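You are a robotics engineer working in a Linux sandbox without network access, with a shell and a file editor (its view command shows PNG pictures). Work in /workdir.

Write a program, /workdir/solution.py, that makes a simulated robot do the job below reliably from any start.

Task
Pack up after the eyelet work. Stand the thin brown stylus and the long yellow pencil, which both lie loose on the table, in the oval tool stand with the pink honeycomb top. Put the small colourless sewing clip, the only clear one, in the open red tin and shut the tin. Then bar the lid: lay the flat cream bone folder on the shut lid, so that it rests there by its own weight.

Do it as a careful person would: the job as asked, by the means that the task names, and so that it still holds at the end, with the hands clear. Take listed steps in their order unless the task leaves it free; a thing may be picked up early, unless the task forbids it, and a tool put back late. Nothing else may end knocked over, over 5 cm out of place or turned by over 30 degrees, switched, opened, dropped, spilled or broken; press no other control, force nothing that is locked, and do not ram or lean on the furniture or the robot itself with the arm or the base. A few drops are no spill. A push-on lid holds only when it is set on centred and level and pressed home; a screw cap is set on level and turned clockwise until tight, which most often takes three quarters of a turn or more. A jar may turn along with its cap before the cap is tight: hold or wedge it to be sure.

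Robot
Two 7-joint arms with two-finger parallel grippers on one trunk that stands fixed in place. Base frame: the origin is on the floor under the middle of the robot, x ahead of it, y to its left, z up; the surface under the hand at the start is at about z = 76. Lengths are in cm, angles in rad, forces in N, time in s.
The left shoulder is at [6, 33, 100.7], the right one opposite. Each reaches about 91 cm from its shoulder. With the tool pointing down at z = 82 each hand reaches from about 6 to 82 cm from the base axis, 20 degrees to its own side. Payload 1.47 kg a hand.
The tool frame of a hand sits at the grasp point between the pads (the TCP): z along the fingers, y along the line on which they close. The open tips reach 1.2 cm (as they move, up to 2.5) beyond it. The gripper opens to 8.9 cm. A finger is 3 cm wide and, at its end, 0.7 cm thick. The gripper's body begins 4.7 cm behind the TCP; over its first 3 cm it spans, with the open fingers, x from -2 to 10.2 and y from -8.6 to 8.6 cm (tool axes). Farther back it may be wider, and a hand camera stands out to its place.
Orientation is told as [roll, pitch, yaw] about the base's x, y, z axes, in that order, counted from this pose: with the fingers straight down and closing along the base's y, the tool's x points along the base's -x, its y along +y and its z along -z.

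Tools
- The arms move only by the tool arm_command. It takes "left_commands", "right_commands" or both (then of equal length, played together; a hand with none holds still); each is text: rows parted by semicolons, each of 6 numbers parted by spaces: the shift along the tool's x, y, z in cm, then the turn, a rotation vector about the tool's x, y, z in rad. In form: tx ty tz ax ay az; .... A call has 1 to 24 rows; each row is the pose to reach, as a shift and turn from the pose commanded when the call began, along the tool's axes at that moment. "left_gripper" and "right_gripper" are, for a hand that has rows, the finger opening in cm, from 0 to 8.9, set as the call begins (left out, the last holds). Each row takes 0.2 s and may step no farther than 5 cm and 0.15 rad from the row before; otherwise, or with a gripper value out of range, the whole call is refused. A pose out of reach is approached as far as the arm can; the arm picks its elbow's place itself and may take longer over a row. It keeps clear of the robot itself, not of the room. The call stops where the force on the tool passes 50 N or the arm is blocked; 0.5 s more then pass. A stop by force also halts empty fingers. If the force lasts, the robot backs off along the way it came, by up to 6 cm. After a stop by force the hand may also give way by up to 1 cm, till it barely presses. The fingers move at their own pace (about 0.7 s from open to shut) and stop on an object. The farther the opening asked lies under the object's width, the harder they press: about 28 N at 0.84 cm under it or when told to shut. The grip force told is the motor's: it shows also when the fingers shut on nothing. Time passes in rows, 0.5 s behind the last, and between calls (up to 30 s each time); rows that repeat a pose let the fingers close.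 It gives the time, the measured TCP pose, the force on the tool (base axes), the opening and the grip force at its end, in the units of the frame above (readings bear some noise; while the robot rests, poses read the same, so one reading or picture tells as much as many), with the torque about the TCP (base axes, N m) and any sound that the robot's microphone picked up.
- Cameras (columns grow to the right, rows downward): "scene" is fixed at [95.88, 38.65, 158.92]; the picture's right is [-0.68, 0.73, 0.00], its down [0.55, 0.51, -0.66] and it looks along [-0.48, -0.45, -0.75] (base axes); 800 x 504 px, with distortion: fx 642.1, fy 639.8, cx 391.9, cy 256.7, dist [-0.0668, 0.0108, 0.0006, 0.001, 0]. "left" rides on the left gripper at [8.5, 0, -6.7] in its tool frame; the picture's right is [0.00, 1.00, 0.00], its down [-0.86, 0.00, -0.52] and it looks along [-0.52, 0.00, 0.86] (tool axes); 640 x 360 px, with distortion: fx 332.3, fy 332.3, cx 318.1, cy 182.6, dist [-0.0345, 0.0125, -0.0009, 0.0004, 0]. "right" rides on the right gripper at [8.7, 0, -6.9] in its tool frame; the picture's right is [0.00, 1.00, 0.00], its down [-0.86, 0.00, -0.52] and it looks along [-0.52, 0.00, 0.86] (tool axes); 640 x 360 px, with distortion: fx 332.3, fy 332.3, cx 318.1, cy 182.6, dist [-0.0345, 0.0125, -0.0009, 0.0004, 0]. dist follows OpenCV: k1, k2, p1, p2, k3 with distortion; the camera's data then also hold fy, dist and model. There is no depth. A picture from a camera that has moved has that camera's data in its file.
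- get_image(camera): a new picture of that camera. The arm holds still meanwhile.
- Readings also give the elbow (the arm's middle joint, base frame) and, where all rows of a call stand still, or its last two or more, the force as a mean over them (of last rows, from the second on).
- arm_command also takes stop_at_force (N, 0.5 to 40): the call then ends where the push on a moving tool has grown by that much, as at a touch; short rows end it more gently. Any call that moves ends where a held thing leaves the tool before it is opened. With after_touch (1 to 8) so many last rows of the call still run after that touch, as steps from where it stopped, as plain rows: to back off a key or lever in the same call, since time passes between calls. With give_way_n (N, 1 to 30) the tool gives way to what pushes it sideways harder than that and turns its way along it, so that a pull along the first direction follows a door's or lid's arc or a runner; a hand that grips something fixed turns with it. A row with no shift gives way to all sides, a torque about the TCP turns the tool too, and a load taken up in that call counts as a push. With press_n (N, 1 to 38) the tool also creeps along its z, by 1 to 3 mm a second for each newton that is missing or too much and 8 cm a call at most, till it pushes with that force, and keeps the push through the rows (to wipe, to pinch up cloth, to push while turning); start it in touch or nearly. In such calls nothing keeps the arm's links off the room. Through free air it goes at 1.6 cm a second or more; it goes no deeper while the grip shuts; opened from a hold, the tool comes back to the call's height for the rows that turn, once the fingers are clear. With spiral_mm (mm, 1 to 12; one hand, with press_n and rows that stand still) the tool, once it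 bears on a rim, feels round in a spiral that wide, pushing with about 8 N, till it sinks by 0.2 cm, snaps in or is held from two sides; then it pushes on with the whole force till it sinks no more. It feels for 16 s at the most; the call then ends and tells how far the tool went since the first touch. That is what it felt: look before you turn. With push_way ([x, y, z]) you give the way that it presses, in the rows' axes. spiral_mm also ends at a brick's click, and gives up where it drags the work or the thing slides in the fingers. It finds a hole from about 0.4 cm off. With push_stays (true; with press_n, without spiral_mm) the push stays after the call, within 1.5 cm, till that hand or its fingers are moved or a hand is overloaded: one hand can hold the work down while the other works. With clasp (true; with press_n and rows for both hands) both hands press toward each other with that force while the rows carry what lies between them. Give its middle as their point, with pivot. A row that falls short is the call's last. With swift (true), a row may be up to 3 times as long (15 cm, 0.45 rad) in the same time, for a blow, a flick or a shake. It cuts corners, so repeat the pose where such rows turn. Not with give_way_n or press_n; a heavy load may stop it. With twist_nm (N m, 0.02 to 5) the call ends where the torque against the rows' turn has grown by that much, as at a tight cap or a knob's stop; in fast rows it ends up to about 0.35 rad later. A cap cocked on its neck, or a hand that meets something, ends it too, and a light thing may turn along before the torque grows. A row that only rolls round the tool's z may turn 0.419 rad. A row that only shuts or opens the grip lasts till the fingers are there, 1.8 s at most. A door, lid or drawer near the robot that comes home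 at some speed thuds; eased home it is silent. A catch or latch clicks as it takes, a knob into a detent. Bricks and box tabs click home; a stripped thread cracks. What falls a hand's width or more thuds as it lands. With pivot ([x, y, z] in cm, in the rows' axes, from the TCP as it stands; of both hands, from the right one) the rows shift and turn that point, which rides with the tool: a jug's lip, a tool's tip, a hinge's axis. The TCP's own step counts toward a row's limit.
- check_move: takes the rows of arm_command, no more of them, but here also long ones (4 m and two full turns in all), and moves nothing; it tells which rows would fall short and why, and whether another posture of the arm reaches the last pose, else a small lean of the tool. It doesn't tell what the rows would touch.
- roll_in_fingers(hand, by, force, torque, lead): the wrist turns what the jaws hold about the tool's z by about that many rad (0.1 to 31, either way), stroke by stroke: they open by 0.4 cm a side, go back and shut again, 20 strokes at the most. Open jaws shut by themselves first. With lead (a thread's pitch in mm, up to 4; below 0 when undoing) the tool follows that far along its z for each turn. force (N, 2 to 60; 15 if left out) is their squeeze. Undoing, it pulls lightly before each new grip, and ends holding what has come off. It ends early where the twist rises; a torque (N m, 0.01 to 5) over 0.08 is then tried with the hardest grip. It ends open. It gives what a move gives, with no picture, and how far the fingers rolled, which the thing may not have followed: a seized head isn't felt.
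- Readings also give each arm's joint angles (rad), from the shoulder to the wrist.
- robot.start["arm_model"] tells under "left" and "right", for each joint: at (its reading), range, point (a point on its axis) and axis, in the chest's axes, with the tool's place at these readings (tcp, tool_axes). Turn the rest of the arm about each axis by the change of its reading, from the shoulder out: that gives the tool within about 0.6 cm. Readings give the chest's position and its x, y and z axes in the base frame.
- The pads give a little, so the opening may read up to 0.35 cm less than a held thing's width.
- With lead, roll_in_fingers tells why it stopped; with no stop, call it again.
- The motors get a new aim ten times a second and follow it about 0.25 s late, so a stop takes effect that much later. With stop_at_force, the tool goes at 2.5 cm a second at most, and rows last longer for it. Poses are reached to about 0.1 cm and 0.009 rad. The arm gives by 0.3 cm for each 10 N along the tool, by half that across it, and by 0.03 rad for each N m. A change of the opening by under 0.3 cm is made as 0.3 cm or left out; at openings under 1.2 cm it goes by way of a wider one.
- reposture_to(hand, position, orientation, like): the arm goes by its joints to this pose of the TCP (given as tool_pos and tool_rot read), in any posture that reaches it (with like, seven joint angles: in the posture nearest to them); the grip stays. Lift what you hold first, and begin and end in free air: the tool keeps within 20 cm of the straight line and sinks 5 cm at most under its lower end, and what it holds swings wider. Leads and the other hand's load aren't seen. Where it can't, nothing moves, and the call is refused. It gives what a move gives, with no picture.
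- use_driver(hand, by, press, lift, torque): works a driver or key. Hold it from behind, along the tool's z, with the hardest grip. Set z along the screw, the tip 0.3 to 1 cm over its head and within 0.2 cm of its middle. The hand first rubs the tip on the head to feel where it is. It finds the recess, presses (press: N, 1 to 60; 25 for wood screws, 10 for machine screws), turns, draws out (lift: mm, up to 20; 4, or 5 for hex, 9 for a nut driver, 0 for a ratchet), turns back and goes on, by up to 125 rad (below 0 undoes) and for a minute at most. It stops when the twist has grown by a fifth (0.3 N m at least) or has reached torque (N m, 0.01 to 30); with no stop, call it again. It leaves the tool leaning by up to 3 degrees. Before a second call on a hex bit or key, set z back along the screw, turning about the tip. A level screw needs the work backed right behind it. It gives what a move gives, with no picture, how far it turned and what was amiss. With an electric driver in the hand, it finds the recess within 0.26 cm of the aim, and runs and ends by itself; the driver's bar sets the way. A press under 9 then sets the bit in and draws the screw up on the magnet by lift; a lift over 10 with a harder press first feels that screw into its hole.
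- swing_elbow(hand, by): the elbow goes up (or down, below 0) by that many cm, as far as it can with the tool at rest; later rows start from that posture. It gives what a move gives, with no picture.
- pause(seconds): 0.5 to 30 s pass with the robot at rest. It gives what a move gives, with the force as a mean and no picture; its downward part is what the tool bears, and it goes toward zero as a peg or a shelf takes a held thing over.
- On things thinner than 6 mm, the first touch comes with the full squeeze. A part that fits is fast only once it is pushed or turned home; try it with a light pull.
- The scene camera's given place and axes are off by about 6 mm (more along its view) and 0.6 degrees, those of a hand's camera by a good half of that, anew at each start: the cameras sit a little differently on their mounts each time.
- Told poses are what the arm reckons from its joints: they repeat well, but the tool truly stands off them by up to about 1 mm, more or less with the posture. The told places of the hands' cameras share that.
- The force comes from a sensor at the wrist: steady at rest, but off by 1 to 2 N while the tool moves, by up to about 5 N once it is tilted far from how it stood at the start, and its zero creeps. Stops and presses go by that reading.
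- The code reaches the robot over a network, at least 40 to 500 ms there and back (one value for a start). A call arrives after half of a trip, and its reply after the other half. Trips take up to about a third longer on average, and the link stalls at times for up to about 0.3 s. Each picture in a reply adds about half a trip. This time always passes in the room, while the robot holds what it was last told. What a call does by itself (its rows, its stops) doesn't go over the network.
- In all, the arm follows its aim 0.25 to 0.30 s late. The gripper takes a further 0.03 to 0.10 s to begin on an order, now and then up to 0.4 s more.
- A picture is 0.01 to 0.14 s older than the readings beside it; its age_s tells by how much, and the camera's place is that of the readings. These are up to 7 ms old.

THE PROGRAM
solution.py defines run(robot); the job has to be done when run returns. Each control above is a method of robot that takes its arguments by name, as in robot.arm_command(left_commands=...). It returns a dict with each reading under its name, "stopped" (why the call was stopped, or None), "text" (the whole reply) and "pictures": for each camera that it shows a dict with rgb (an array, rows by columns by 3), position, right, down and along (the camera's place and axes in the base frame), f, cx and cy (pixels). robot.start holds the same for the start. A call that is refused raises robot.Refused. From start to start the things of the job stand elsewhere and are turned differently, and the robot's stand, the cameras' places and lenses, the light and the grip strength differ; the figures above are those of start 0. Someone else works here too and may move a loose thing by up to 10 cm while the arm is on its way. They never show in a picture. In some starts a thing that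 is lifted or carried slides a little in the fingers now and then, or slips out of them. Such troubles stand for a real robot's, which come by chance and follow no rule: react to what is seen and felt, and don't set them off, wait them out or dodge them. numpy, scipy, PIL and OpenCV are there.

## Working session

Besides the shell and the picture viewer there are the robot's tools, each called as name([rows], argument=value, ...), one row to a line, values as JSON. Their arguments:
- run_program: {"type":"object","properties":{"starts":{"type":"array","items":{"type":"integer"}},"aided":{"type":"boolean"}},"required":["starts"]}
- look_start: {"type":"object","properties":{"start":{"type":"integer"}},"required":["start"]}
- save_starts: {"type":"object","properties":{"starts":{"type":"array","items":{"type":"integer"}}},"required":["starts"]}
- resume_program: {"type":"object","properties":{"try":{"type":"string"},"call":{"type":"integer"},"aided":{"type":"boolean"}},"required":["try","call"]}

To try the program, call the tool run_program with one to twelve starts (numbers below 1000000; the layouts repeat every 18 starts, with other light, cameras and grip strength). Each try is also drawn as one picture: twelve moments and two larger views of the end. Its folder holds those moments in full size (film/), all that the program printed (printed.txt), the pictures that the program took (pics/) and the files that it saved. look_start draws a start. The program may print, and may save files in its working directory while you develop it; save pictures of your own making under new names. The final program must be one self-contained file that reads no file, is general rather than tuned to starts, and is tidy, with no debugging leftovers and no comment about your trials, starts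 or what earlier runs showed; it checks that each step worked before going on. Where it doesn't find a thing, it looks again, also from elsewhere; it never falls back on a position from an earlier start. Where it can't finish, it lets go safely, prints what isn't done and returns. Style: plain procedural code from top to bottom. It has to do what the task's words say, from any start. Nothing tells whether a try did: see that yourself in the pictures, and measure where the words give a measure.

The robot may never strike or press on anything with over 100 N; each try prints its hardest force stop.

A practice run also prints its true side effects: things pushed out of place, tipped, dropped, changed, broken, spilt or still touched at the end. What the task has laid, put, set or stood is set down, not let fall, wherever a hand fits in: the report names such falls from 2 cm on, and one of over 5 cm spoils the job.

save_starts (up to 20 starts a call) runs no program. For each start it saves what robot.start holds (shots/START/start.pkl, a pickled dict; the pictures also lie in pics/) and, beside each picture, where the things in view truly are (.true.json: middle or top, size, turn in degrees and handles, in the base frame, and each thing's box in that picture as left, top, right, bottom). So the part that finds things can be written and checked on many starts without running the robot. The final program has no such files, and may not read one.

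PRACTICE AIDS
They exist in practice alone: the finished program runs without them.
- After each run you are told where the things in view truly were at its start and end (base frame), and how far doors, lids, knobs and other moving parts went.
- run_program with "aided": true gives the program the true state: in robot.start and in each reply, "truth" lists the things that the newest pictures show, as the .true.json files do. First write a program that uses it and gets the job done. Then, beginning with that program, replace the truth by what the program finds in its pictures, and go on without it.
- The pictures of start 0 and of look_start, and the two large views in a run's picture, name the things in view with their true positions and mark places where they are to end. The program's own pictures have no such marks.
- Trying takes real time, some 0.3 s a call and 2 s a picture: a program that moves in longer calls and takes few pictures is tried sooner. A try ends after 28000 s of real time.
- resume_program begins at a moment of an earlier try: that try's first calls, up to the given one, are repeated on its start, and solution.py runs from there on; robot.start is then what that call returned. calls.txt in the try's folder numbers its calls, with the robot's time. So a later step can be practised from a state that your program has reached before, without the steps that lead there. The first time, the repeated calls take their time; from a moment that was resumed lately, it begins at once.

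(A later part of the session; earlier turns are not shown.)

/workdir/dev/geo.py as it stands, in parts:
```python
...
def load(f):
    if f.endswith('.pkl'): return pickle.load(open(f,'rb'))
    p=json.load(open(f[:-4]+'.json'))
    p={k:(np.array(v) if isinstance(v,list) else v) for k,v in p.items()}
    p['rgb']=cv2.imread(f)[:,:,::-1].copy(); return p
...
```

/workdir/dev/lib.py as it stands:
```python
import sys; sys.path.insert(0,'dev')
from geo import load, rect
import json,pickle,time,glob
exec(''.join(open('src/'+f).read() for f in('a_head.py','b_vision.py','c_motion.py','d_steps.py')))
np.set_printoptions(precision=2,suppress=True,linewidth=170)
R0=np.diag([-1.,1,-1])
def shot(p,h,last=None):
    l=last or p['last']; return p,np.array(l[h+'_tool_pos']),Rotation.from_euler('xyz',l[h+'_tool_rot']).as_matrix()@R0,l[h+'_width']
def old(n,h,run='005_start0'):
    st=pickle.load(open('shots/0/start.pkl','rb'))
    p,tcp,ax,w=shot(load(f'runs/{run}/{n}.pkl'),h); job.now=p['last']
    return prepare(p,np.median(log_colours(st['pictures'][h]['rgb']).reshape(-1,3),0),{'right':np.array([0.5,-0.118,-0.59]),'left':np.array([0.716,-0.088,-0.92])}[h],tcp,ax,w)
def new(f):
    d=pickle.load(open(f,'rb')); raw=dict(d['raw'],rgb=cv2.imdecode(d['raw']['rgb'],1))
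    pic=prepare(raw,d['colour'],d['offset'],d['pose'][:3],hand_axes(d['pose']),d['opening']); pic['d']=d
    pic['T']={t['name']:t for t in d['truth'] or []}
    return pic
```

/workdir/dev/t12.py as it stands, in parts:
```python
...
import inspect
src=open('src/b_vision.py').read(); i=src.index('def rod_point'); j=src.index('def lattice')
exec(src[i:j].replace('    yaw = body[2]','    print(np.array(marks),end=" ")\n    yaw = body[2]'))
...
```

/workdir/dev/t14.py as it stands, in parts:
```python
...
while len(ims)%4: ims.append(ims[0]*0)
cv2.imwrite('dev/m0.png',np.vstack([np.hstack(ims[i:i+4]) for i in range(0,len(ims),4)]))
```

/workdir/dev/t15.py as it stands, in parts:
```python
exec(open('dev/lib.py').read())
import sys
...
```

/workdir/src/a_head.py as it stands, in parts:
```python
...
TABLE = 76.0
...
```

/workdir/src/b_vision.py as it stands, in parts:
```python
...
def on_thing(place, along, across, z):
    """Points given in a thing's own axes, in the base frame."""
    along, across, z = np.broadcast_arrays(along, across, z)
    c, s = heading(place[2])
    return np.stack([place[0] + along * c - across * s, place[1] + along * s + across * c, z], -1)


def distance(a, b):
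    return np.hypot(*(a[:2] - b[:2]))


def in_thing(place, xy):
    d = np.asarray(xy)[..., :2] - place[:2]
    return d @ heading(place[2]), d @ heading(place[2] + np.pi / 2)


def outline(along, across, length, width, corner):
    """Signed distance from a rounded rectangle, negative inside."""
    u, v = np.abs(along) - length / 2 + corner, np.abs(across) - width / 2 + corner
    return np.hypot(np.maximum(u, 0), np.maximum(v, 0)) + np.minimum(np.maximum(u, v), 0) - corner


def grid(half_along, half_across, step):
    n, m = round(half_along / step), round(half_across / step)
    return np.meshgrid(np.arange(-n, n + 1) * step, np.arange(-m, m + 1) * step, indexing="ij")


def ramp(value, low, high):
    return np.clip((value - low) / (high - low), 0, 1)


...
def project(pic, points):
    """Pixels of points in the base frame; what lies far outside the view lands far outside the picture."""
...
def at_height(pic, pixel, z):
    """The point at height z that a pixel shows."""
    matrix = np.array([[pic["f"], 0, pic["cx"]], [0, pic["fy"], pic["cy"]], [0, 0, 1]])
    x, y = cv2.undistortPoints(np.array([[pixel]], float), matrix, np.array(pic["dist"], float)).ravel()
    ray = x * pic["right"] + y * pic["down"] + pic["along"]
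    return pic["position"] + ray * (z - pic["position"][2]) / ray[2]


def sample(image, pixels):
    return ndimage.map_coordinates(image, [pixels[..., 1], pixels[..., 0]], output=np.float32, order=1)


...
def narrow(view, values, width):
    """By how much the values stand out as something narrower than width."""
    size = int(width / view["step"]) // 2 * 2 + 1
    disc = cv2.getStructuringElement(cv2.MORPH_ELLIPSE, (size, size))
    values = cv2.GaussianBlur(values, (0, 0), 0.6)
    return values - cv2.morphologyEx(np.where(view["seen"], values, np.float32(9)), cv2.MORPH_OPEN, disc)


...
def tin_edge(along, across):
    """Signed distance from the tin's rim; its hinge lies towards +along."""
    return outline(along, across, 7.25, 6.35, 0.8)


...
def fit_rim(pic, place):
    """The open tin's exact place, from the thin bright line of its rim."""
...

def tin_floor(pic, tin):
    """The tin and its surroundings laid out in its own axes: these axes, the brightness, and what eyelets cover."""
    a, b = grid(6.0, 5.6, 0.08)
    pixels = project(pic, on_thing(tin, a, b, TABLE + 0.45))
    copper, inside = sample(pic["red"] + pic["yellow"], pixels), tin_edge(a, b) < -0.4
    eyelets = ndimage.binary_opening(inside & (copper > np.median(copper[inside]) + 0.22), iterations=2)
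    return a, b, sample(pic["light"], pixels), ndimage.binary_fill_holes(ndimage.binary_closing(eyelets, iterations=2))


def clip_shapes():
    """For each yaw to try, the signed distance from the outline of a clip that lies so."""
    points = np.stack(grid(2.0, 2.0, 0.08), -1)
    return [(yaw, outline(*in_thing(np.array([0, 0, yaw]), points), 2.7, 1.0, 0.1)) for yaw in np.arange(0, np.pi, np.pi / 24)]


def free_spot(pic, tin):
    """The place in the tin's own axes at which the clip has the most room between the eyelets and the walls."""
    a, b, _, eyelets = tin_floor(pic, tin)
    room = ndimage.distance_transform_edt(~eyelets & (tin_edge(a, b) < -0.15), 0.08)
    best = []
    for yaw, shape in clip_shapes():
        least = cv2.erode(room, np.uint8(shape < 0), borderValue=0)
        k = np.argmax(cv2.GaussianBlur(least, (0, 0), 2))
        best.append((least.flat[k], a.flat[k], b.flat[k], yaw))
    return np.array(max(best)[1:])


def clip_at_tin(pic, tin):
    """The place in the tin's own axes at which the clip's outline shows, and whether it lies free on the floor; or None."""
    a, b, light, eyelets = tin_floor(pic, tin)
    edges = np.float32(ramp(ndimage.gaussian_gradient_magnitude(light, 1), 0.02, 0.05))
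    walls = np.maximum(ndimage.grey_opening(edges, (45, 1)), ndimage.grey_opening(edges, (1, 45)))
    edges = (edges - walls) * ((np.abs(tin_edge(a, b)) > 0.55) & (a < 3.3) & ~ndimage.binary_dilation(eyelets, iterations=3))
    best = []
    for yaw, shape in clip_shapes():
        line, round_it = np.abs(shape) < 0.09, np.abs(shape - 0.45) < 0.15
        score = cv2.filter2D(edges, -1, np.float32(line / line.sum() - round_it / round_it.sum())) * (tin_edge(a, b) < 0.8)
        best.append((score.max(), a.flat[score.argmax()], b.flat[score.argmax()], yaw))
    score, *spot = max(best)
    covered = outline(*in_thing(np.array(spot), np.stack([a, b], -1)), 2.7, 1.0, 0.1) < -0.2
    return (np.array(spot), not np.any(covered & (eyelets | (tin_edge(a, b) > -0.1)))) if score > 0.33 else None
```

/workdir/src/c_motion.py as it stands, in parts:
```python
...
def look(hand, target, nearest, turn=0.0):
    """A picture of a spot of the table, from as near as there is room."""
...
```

resume_program(try="010_start10", call=148, aided=true)

```text
start 10: the program ran to its end; ended at 438 s after 100 calls; force stops 0; side effects: none; picture: runs/014_start10/film.png
truly, at the start (base frame, cm): pencil middle [47.5, -16.7, 76.4], turned -90.0 degrees; tool stand middle [65.0, -3.0, 77.7], turned -90.0 degrees; embossing stylus middle [46.0, 4.1, 76.3], turned -90.0 degrees; sewing clip middle [61.0, 27.0, 76.3], turned -90.0 degrees; eyelet tin middle [60.0, 15.0, 76.5], turned -90.0 degrees; tin lid middle [60.0, 20.4, 80.4], turned to 115.0 degrees (shut 0.0, open 115.0); bone folder middle [83.6, -11.1, 76.5], turned -174.0 degrees; eyelet middle [60.3, 12.8, 76.3], turned -53.0 degrees; eyelet middle [60.7, 13.9, 76.3], turned -53.0 degrees; eyelet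 middle [58.8, 15.0, 76.3], turned -53.0 degrees; eyelet middle [60.9, 16.1, 76.3], turned -53.0 degrees; eyelet middle [60.0, 17.2, 76.3], turned -53.0 degrees; clip jaw middle [61.0, 26.8, 76.6], turned to -0.0 degrees (shut 0.0, open 32.0); pear card middle [82.5, -16.8, 77.6], turned 23.0 degrees
truly, at the end (base frame, cm): pencil middle [64.3, -6.7, 83.9], turned 165.0 degrees; tool stand middle [65.0, -3.0, 77.7], turned -90.0 degrees; embossing stylus middle [65.0, -2.3, 82.4], turned 172.0 degrees; eyelet tin middle [60.1, 15.0, 76.5], turned -90.0 degrees; tin lid middle [60.1, 15.0, 77.1], turned to -0.0 degrees (shut 0.0, open 115.0); bone folder middle [83.5, -9.5, 76.6], turned -170.0 degrees; pear card middle [82.4, -16.8, 77.5], turned 20.0 degrees; offcut card middle [82.9, -22.1, 76.0], turned 19.0 degrees; punch pliers middle [91.3, -19.8, 77.6], turned 22.0 degrees; luggage tag middle [92.5, -17.7, 76.4], turned 178.0 degrees; offcut card middle [92.8, -6.9, 76.8], turned 145.0 degrees; offcut card middle [93.0, -7.1, 76.8], turned 143.0 degrees; offcut card middle [94.3, -10.5, 76.8], turned -177.0 degrees; luggage tag middle [93.6, -18.4, 76.5], turned 159.0 degrees; luggage tag middle [91.9, -22.2, 76.4], turned -179.0 degrees; luggage tag middle [94.8, -18.1, 76.5], turned 176.0 degrees
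truly, parts that move: tin lid turns from 0 (shut) to 115 (open) degrees: 115 at the start, -0 to 115 on the way, -0 at the end; clip jaw turns from 0 (shut) to 32 (open) degrees: -0 at the start, -0 to -0 on the way, -0 at the end; pliers handle turns from 0 (shut) to 8 (open) degrees: -0 at the start, -0 to -0 on the way, -0 at the end
0 -0.05 1.85 [] [83.6, -11.1, 76.5] -174.0 [('pear', [82.5, -16.8, 77.6], 23.0, 22), ('offc', [92.7, -7.2, 76.4], 154.0, 0), ('offc', [92.9, -7.5, 76.4], 153.0, 0)]
1 -0.04 1.85 [] [83.7, -11.1, 76.5] -174.0 [('pear', [82.5, -16.7, 77.6], 22.0, 22), ('offc', [92.7, -7.2, 76.4], 154.0, 0), ('offc', [92.9, -7.5, 76.4], 153.0, 0)]
2 -0.03 1.85 [] [83.7, -11.2, 76.5] -173.0 [('pear', [82.5, -16.7, 77.5], 22.0, 22), ('offc', [92.7, -7.2, 76.4], 154.0, 1), ('offc', [92.9, -7.5, 76.4], 153.0, 1)]
3 -0.02 1.85 [] [83.7, -11.3, 76.5] -172.0 [('pear', [82.5, -16.7, 77.5], 22.0, 22), ('offc', [92.7, -7.2, 76.4], 154.0, 0), ('offc', [92.9, -7.5, 76.3], 153.0, 0), ('offc', [94.6, -10.5, 76.5], -172.0, 1)]
4 -0.03 1.85 [] [83.7, -11.2, 76.5] -172.0 [('pear', [82.5, -16.7, 77.5], 22.0, 22), ('offc', [92.7, -7.2, 76.4], 154.0, 0), ('offc', [92.9, -7.5, 76.4], 153.0, 0), ('offc', [94.6, -10.5, 76.5], -172.0, 1)]
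5 -0.04 1.85 [] [83.8, -11.2, 76.5] -172.0 [('pear', [82.5, -16.7, 77.5], 22.0, 22), ('offc', [92.7, -7.2, 76.4], 154.0, 0), ('offc', [92.9, -7.5, 76.4], 153.0, 0), ('offc', [94.6, -10.5, 76.5], -172.0, 1)]
6 0.03 1.85 [] [83.8, -11.2, 76.5] -172.0 [('pear', [82.5, -16.7, 77.5], 22.0, 22), ('offc', [92.7, -7.2, 76.4], 154.0, 1), ('offc', [92.9, -7.5, 76.3], 153.0, 1), ('offc', [94.6, -10.5, 76.5], -172.0, 1)]
7 0.03 1.85 [] [83.9, -11.3, 76.5] -171.0 [('pear', [82.5, -16.8, 77.6], 22.0, 22), ('offc', [92.7, -7.2, 76.4], 154.0, 0), ('offc', [92.9, -7.5, 76.3], 153.0, 1), ('offc', [94.6, -10.5, 76.5], -172.0, 1)]
8 0.07 1.85 [] [83.9, -11.4, 76.5] -171.0 [('pear', [82.5, -16.8, 77.6], 22.0, 22), ('offc', [92.7, -7.2, 76.4], 154.0, 0), ('offc', [92.9, -7.5, 76.3], 153.0, 0)]
9 0.11 1.85 [] [83.9, -11.5, 76.5] -170.0 [('pear', [82.5, -16.9, 77.6], 22.0, 22), ('offc', [92.9, -7.5, 76.3], 153.0, 0), ('offc', [92.7, -7.2, 76.4], 154.0, 0), ('offc', [94.6, -10.5, 76.5], -172.0, 1)]
10 0.11 1.85 [] [83.9, -11.5, 76.5] -169.0 [('pear', [82.5, -16.9, 77.6], 21.0, 22), ('offc', [92.9, -7.5, 76.3], 153.0, 0), ('offc', [92.7, -7.2, 76.4], 154.0, 0), ('offc', [94.6, -10.5, 76.5], -172.0, 1)]
11 0.14 0.0 [] [83.9, -11.5, 76.5] -169.0 [('pear', [82.5, -16.9, 77.6], 21.0, 23), ('offc', [92.9, -7.5, 76.3], 153.0, 0), ('offc', [92.7, -7.2, 76.4], 154.0, 0), ('offc', [94.6, -10.5, 76.5], -172.0, 1)]
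```

```bash
cd /workdir; cat > dev/t16.py <<'E'
exec(open('dev/lib.py').read())
import sys,os
# cache rectified tin pictures
out=[]
for f in sorted(glob.glob('runs/*/p*put_clip-find-look.pkl')+glob.glob('runs/*/p*clip_in_tin-find-look.pkl')):
    pic=new(f); T=pic['T'].get('eyelet tin')
    if not T: continue
    t=np.array(T['centre'][:2]+[np.radians(T['yaw']+180)])
    aim=at_height(pic,(320,180),TABLE)
    if distance(aim,t)>4: continue
    tin,fit=fit_rim(pic,t)
    clips=[c for c in pic['d']['truth'] if c['name']=='sewing clip' and distance(np.array(c['centre']),t)<6]
    eyes=[in_thing(t,np.array(c['centre'])) for c in pic['d']['truth'] if c['name']=='eyelet']
    out.append(dict(f=f,tin=tin,fit=fit,clip=clips and (in_thing(t,np.array(clips[0]['centre'])),clips[0]['yaw'],clips[0]['tilt']),eyes=eyes))
pickle.dump(out,open('dev/tins.pkl','wb'))
print(len(out))
E
python dev/t16.py; cat > dev/t17.py <<'E'
exec(open('dev/lib.py').read())
items=pickle.load(open('dev/tins.pkl','rb')); ims=[]; seen=set()
for it in items:
    key=(it['f'].split('/')[1],bool(it['clip']))
    if key in seen: continue
    seen.add(key)
    pic=new(it['f']); tin=it['tin']
    a,b,light,eye=tin_floor(pic,tin)[:4]
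    px=project(pic,on_thing(tin,a,b,TABLE+0.45))
    im=np.stack([sample(pic['rgb'][...,k].astype(np.float32),px) for k in (2,1,0)],-1).astype(np.uint8)[20:-20,18:-18]
    e=eye[20:-20,18:-18]
    im=cv2.resize(im,None,fx=2,fy=2); e=cv2.resize(e.astype(np.uint8),None,fx=2,fy=2,interpolation=0)
    cs,_=cv2.findContours(e,0,1); cv2.drawContours(im,cs,-1,(0,255,0),1)
    if not it['clip']:
        s=free_spot(pic,tin); c=on_thing(s,[-1.35,1.35,1.35,-1.35],[-.5,-.5,.5,.5],0)
        cv2.polylines(im,[np.int32(np.c_[((c[:,1]+5.6)/.08-18)*2,((c[:,0]+6)/.08-20)*2])],True,(255,0,0),1)
    cv2.putText(im,key[0]+it['f'].split('/')[2][:4],(2,10),0,0.4,(0,255,255),1); ims.append(im)
while len(ims)%7: ims.append(ims[0]*0)
cv2.imwrite('dev/m0.png',np.vstack([np.hstack(ims[i:i+7]) for i in range(0,len(ims),7)]))
E
python dev/t17.py
```

```text
77
```

View /workdir/dev/m0.png

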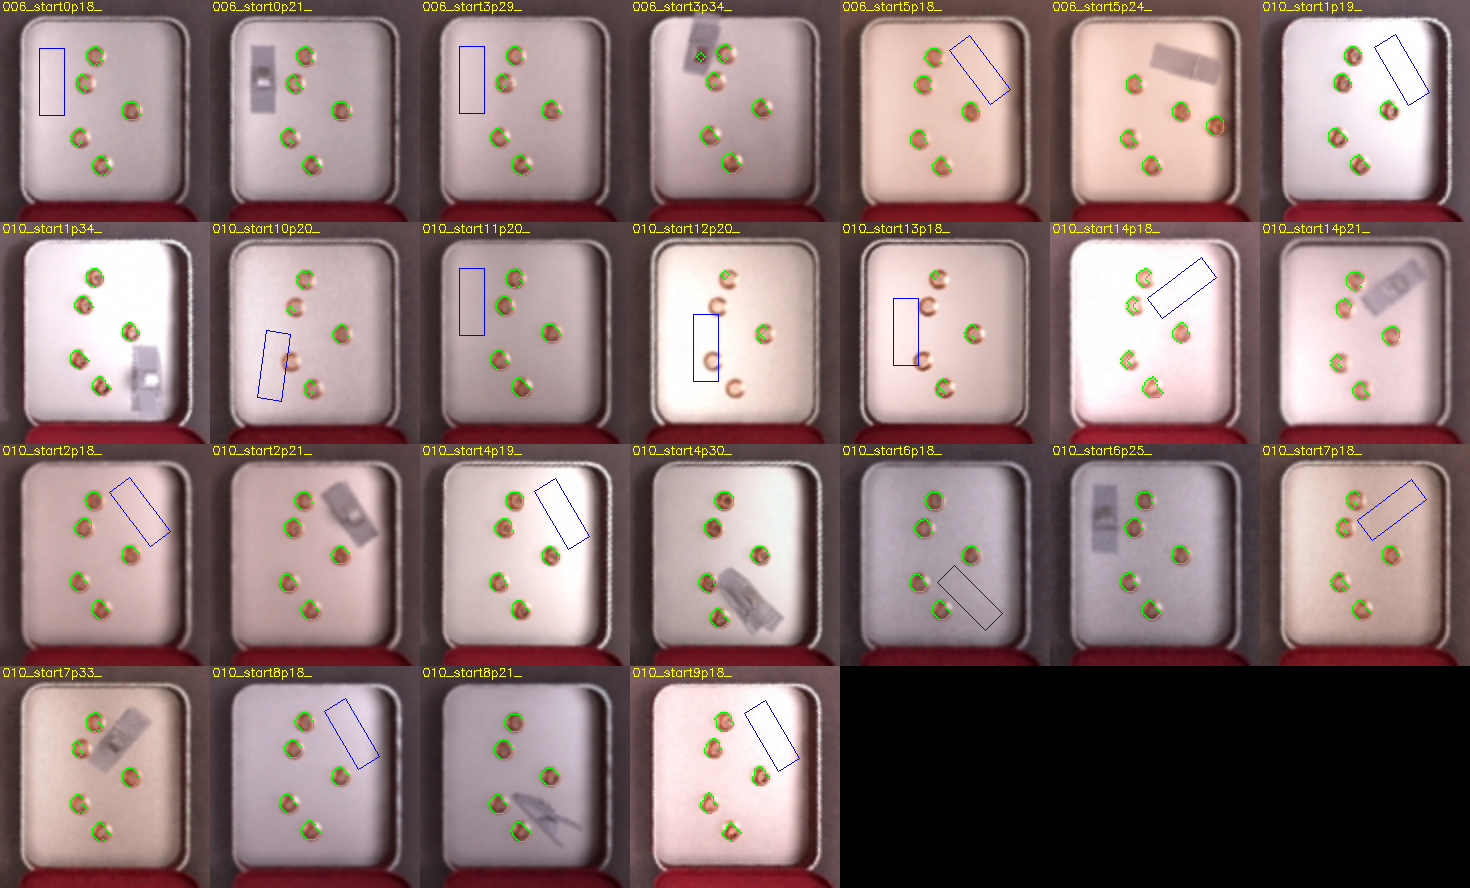

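```bash
cd /workdir; python - <<'E'
s=open('src/b_vision.py').read()
i=s.index('def tin_floor')
s=s[:i]+'''def tin_floor(pic, tin):
    """The tin and its surroundings laid out in its own axes: these axes, the brightness, and the distance from the eyelets."""
    a, b = grid(6.0, 5.6, 0.08)
    pixels = project(pic, on_thing(tin, a, b, TABLE + 0.4))
    inside = {"step": 0.08, "seen": (tin_edge(a, b) < -0.2) & (a < 3.2)}
    copper = ramp(narrow(inside, sample(pic["red"] + pic["yellow"], pixels), 1.3), 0.08, 0.3) * inside["seen"]
    disc = np.hypot(*grid(0.48, 0.48, 0.08)) < 0.45
    blobs = cv2.GaussianBlur(cv2.filter2D(copper, -1, disc / disc.sum()), (0, 0), 1)
    middles = (blobs == ndimage.maximum_filter(blobs, 9)) & (blobs > 0.22)
    return a, b, sample(pic["light"], pixels), ndimage.distance_transform_edt(~middles, 0.08) - 0.4


def clip_shapes():
    """For each yaw to try, the signed distance from the outline of a clip that lies so."""
    points = np.stack(grid(2.0, 2.0, 0.08), -1)
    return [(yaw, outline(*in_thing(np.array([0, 0, yaw]), points), 2.7, 1.0, 0.1)) for yaw in np.arange(0, np.pi, np.pi / 24)]


def free_spot(pic, tin):
    """The place in the tin's own axes at which the clip has the most room; the lid minds it least far from the hinge."""
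    a, b, _, from_eyelets = tin_floor(pic, tin)
    room = np.minimum(from_eyelets, -0.1 - tin_edge(a, b))
    best = []
    for yaw, shape in clip_shapes():
        least = cv2.GaussianBlur(cv2.erode(room, np.uint8(shape < 0)), (0, 0), 1) - 0.06 * a
        best.append((least.max(), a.flat[least.argmax()], b.flat[least.argmax()], yaw))
    return np.array(max(best)[1:])


def clip_at_tin(pic, tin):
    """Where in the tin's own axes the clip shows, darker than the tin's floor or paler than the table; or None.
    With it goes how much room the clip has from the eyelets and from the rim."""
    a, b, light, from_eyelets = tin_floor(pic, tin)
    inside, outside = ({"step": 0.08, "seen": (side * tin_edge(a, b) > 0.15) & (a < 3.3)} for side in (-1, 1))
    marks = narrow(inside, -light, 1.7) * inside["seen"] + narrow(outside, light, 1.7) * outside["seen"]
    marks = marks - np.maximum(ndimage.grey_opening(marks, (45, 1)), ndimage.grey_opening(marks, (1, 45)))
    marks = ramp(marks, 0.05, 0.18) * (from_eyelets > 0.15)
    best = []
    for yaw, shape in clip_shapes():
        body, round_it = shape < 0, np.abs(shape - 0.3) < 0.2
        score = cv2.filter2D(marks, -1, body / body.sum() - round_it / round_it.sum()) * (tin_edge(a, b) < 0.8)
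        best.append((score.max(), a.flat[score.argmax()], b.flat[score.argmax()], yaw))
    score, *spot = max(best)
    covered = outline(*in_thing(np.array(spot), np.stack([a, b], -1)), 2.7, 1.0, 0.1) < 0
    return (np.array(spot), from_eyelets[covered].min(), -tin_edge(a, b)[covered].max(), score, marks)


'''
open('src/b_vision.py','w').write(s)
E
cat > dev/t17.py <<'E'
exec(open('dev/lib.py').read())
items=pickle.load(open('dev/tins.pkl','rb')); ims=[]; seen=set(); neg=[]
for it in items:
    key=(it['f'].split('/')[1],bool(it['clip']))
    pic=new(it['f']); tin=it['tin']
    r=clip_at_tin(pic,tin)
    if it['clip']: print(it['f'][5:24],np.round(it['clip'][0],2),it['clip'][1:],r[0],np.round(r[1:4],2))
    else: neg.append((round(r[3],2),it['f'][9:24]))
    if key in seen and (it['clip'] or r[3]<0.2): continue
    seen.add(key)
    a,b,light,eye=tin_floor(pic,tin)[:4]
    px=project(pic,on_thing(tin,a,b,TABLE+0.4))
    im=np.stack([sample(pic['rgb'][...,k].astype(np.float32),px) for k in (2,1,0)],-1)
    im[...,2]=np.maximum(im[...,2]*(1-r[4]),0); im=im.astype(np.uint8)[20:-20,18:-18]
    e=eye[20:-20,18:-18]<0
    im=cv2.resize(im,None,fx=2,fy=2); e=cv2.resize(e.astype(np.uint8),None,fx=2,fy=2,interpolation=0)
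    cs,_=cv2.findContours(e,0,1); cv2.drawContours(im,cs,-1,(0,255,0),1)
    s=r[0] if it['clip'] else free_spot(pic,tin); c=on_thing(s,[-1.35,1.35,1.35,-1.35],[-.5,-.5,.5,.5],0)
    cv2.polylines(im,[np.int32(np.c_[((c[:,1]+5.6)/.08-18)*2,((c[:,0]+6)/.08-20)*2])],True,(0,0,255) if it['clip'] else (255,0,0),1)
    cv2.putText(im,key[0]+it['f'].split('/')[2][:4]+'%.2f'%r[3],(2,10),0,0.4,(0,255,255),1); ims.append(im)
print(sorted(neg)[::-1][:10])
while len(ims)%7: ims.append(ims[0]*0)
cv2.imwrite('dev/m0.png',np.vstack([np.hstack(ims[i:i+7]) for i in range(0,len(ims),7)]))
E
python dev/t17.py
```

```text
006_start0/p21_clip [-1.3 -2. ] (-90.0, 0) [-1.28 -2.08  0.  ] [0.4  0.61 0.95]
006_start3/p34_clip [-2.6 -1.3] (79.0, 24) [-2.64 -1.36  2.88] [-0.4  -0.38  0.4 ]
006_start5/p24_clip [-1.9  1.3] (-16.0, 167) [-1.92  1.12  1.31] [0.56 0.69 0.91]
006_start5/p25_put_ [-1.9  1.3] (-16.0, 167) [-1.92  1.12  1.31] [0.56 0.69 0.92]
006_start5/p30_clip [-1.9  1.3] (-16.0, 167) [-1.92  1.12  1.31] [0.56 0.69 0.9 ]
006_start5/p31_put_ [-1.9  1.3] (-16.0, 167) [-1.92  1.12  1.31] [0.56 0.69 0.91]
006_start5/p33_clip [-1.9  1.3] (-16.0, 167) [-1.92  1.12  1.31] [0.56 0.69 0.92]
006_start5/p34_put_ [-1.9  1.3] (-16.0, 167) [-1.92  1.12  1.31] [0.56 0.69 0.91]
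006_start5/p36_clip [-1.9  1.3] (-16.0, 167) [-1.92  1.12  1.31] [0.56 0.69 0.9 ]
006_start5/p37_put_ [-1.9  1.3] (-16.0, 167) [-1.92  1.12  1.31] [0.56 0.69 0.92]
006_start5/p39_clip [-1.9  1.3] (-16.0, 167) [-1.92  1.12  1.31] [0.56 0.69 0.91]
010_start1/p34_clip [1.9 1.7] (-92.0, 0) [1.76 1.44 2.88] [0.11 0.5  0.65]
010_start14/p21_cli [-1.9  1.2] (-142.0, 0) [-1.84  1.12  2.23] [0.22 0.66 0.77]
010_start2/p21_clip [-1.7  1.5] (126.0, 0) [-1.6   1.36  0.65] [0.24 0.69 0.94]
010_start4/p30_clip [1.7 0.4] (-55.0, 31) [1.92 0.56 0.79] [0.03 0.5  0.87]
010_start6/p25_clip [-1.5 -1.9] (-91.0, 0) [-1.44 -2.    0.  ] [0.32 0.69 0.95]
010_start7/p33_clip [-1.5  0.6] (52.0, 0) [-1.52  0.56  2.49] [0.07 0.82 0.94]
010_start8/p21_clip [1.5 0.7] (-46.0, 90) [1.44 0.64 0.79] [0.14 0.98 0.7 ]
[(np.float32(0.12), 'start1/p31_put_'), (np.float32(0.1), 'start5/p22_put_'), (np.float32(0.1), 'start5/p20_clip'), (np.float32(0.1), 'start1/p27_put_'), (np.float32(0.1), 'start1/p26_clip'), (np.float32(0.09), 'start5/p21_put_'), (np.float32(0.08), 'start1/p23_put_'), (np.float32(0.08), 'start1/p19_put_'), (np.float32(0.07), 'start9/p30_put_'), (np.float32(0.07), 'start9/p25_clip')]
```

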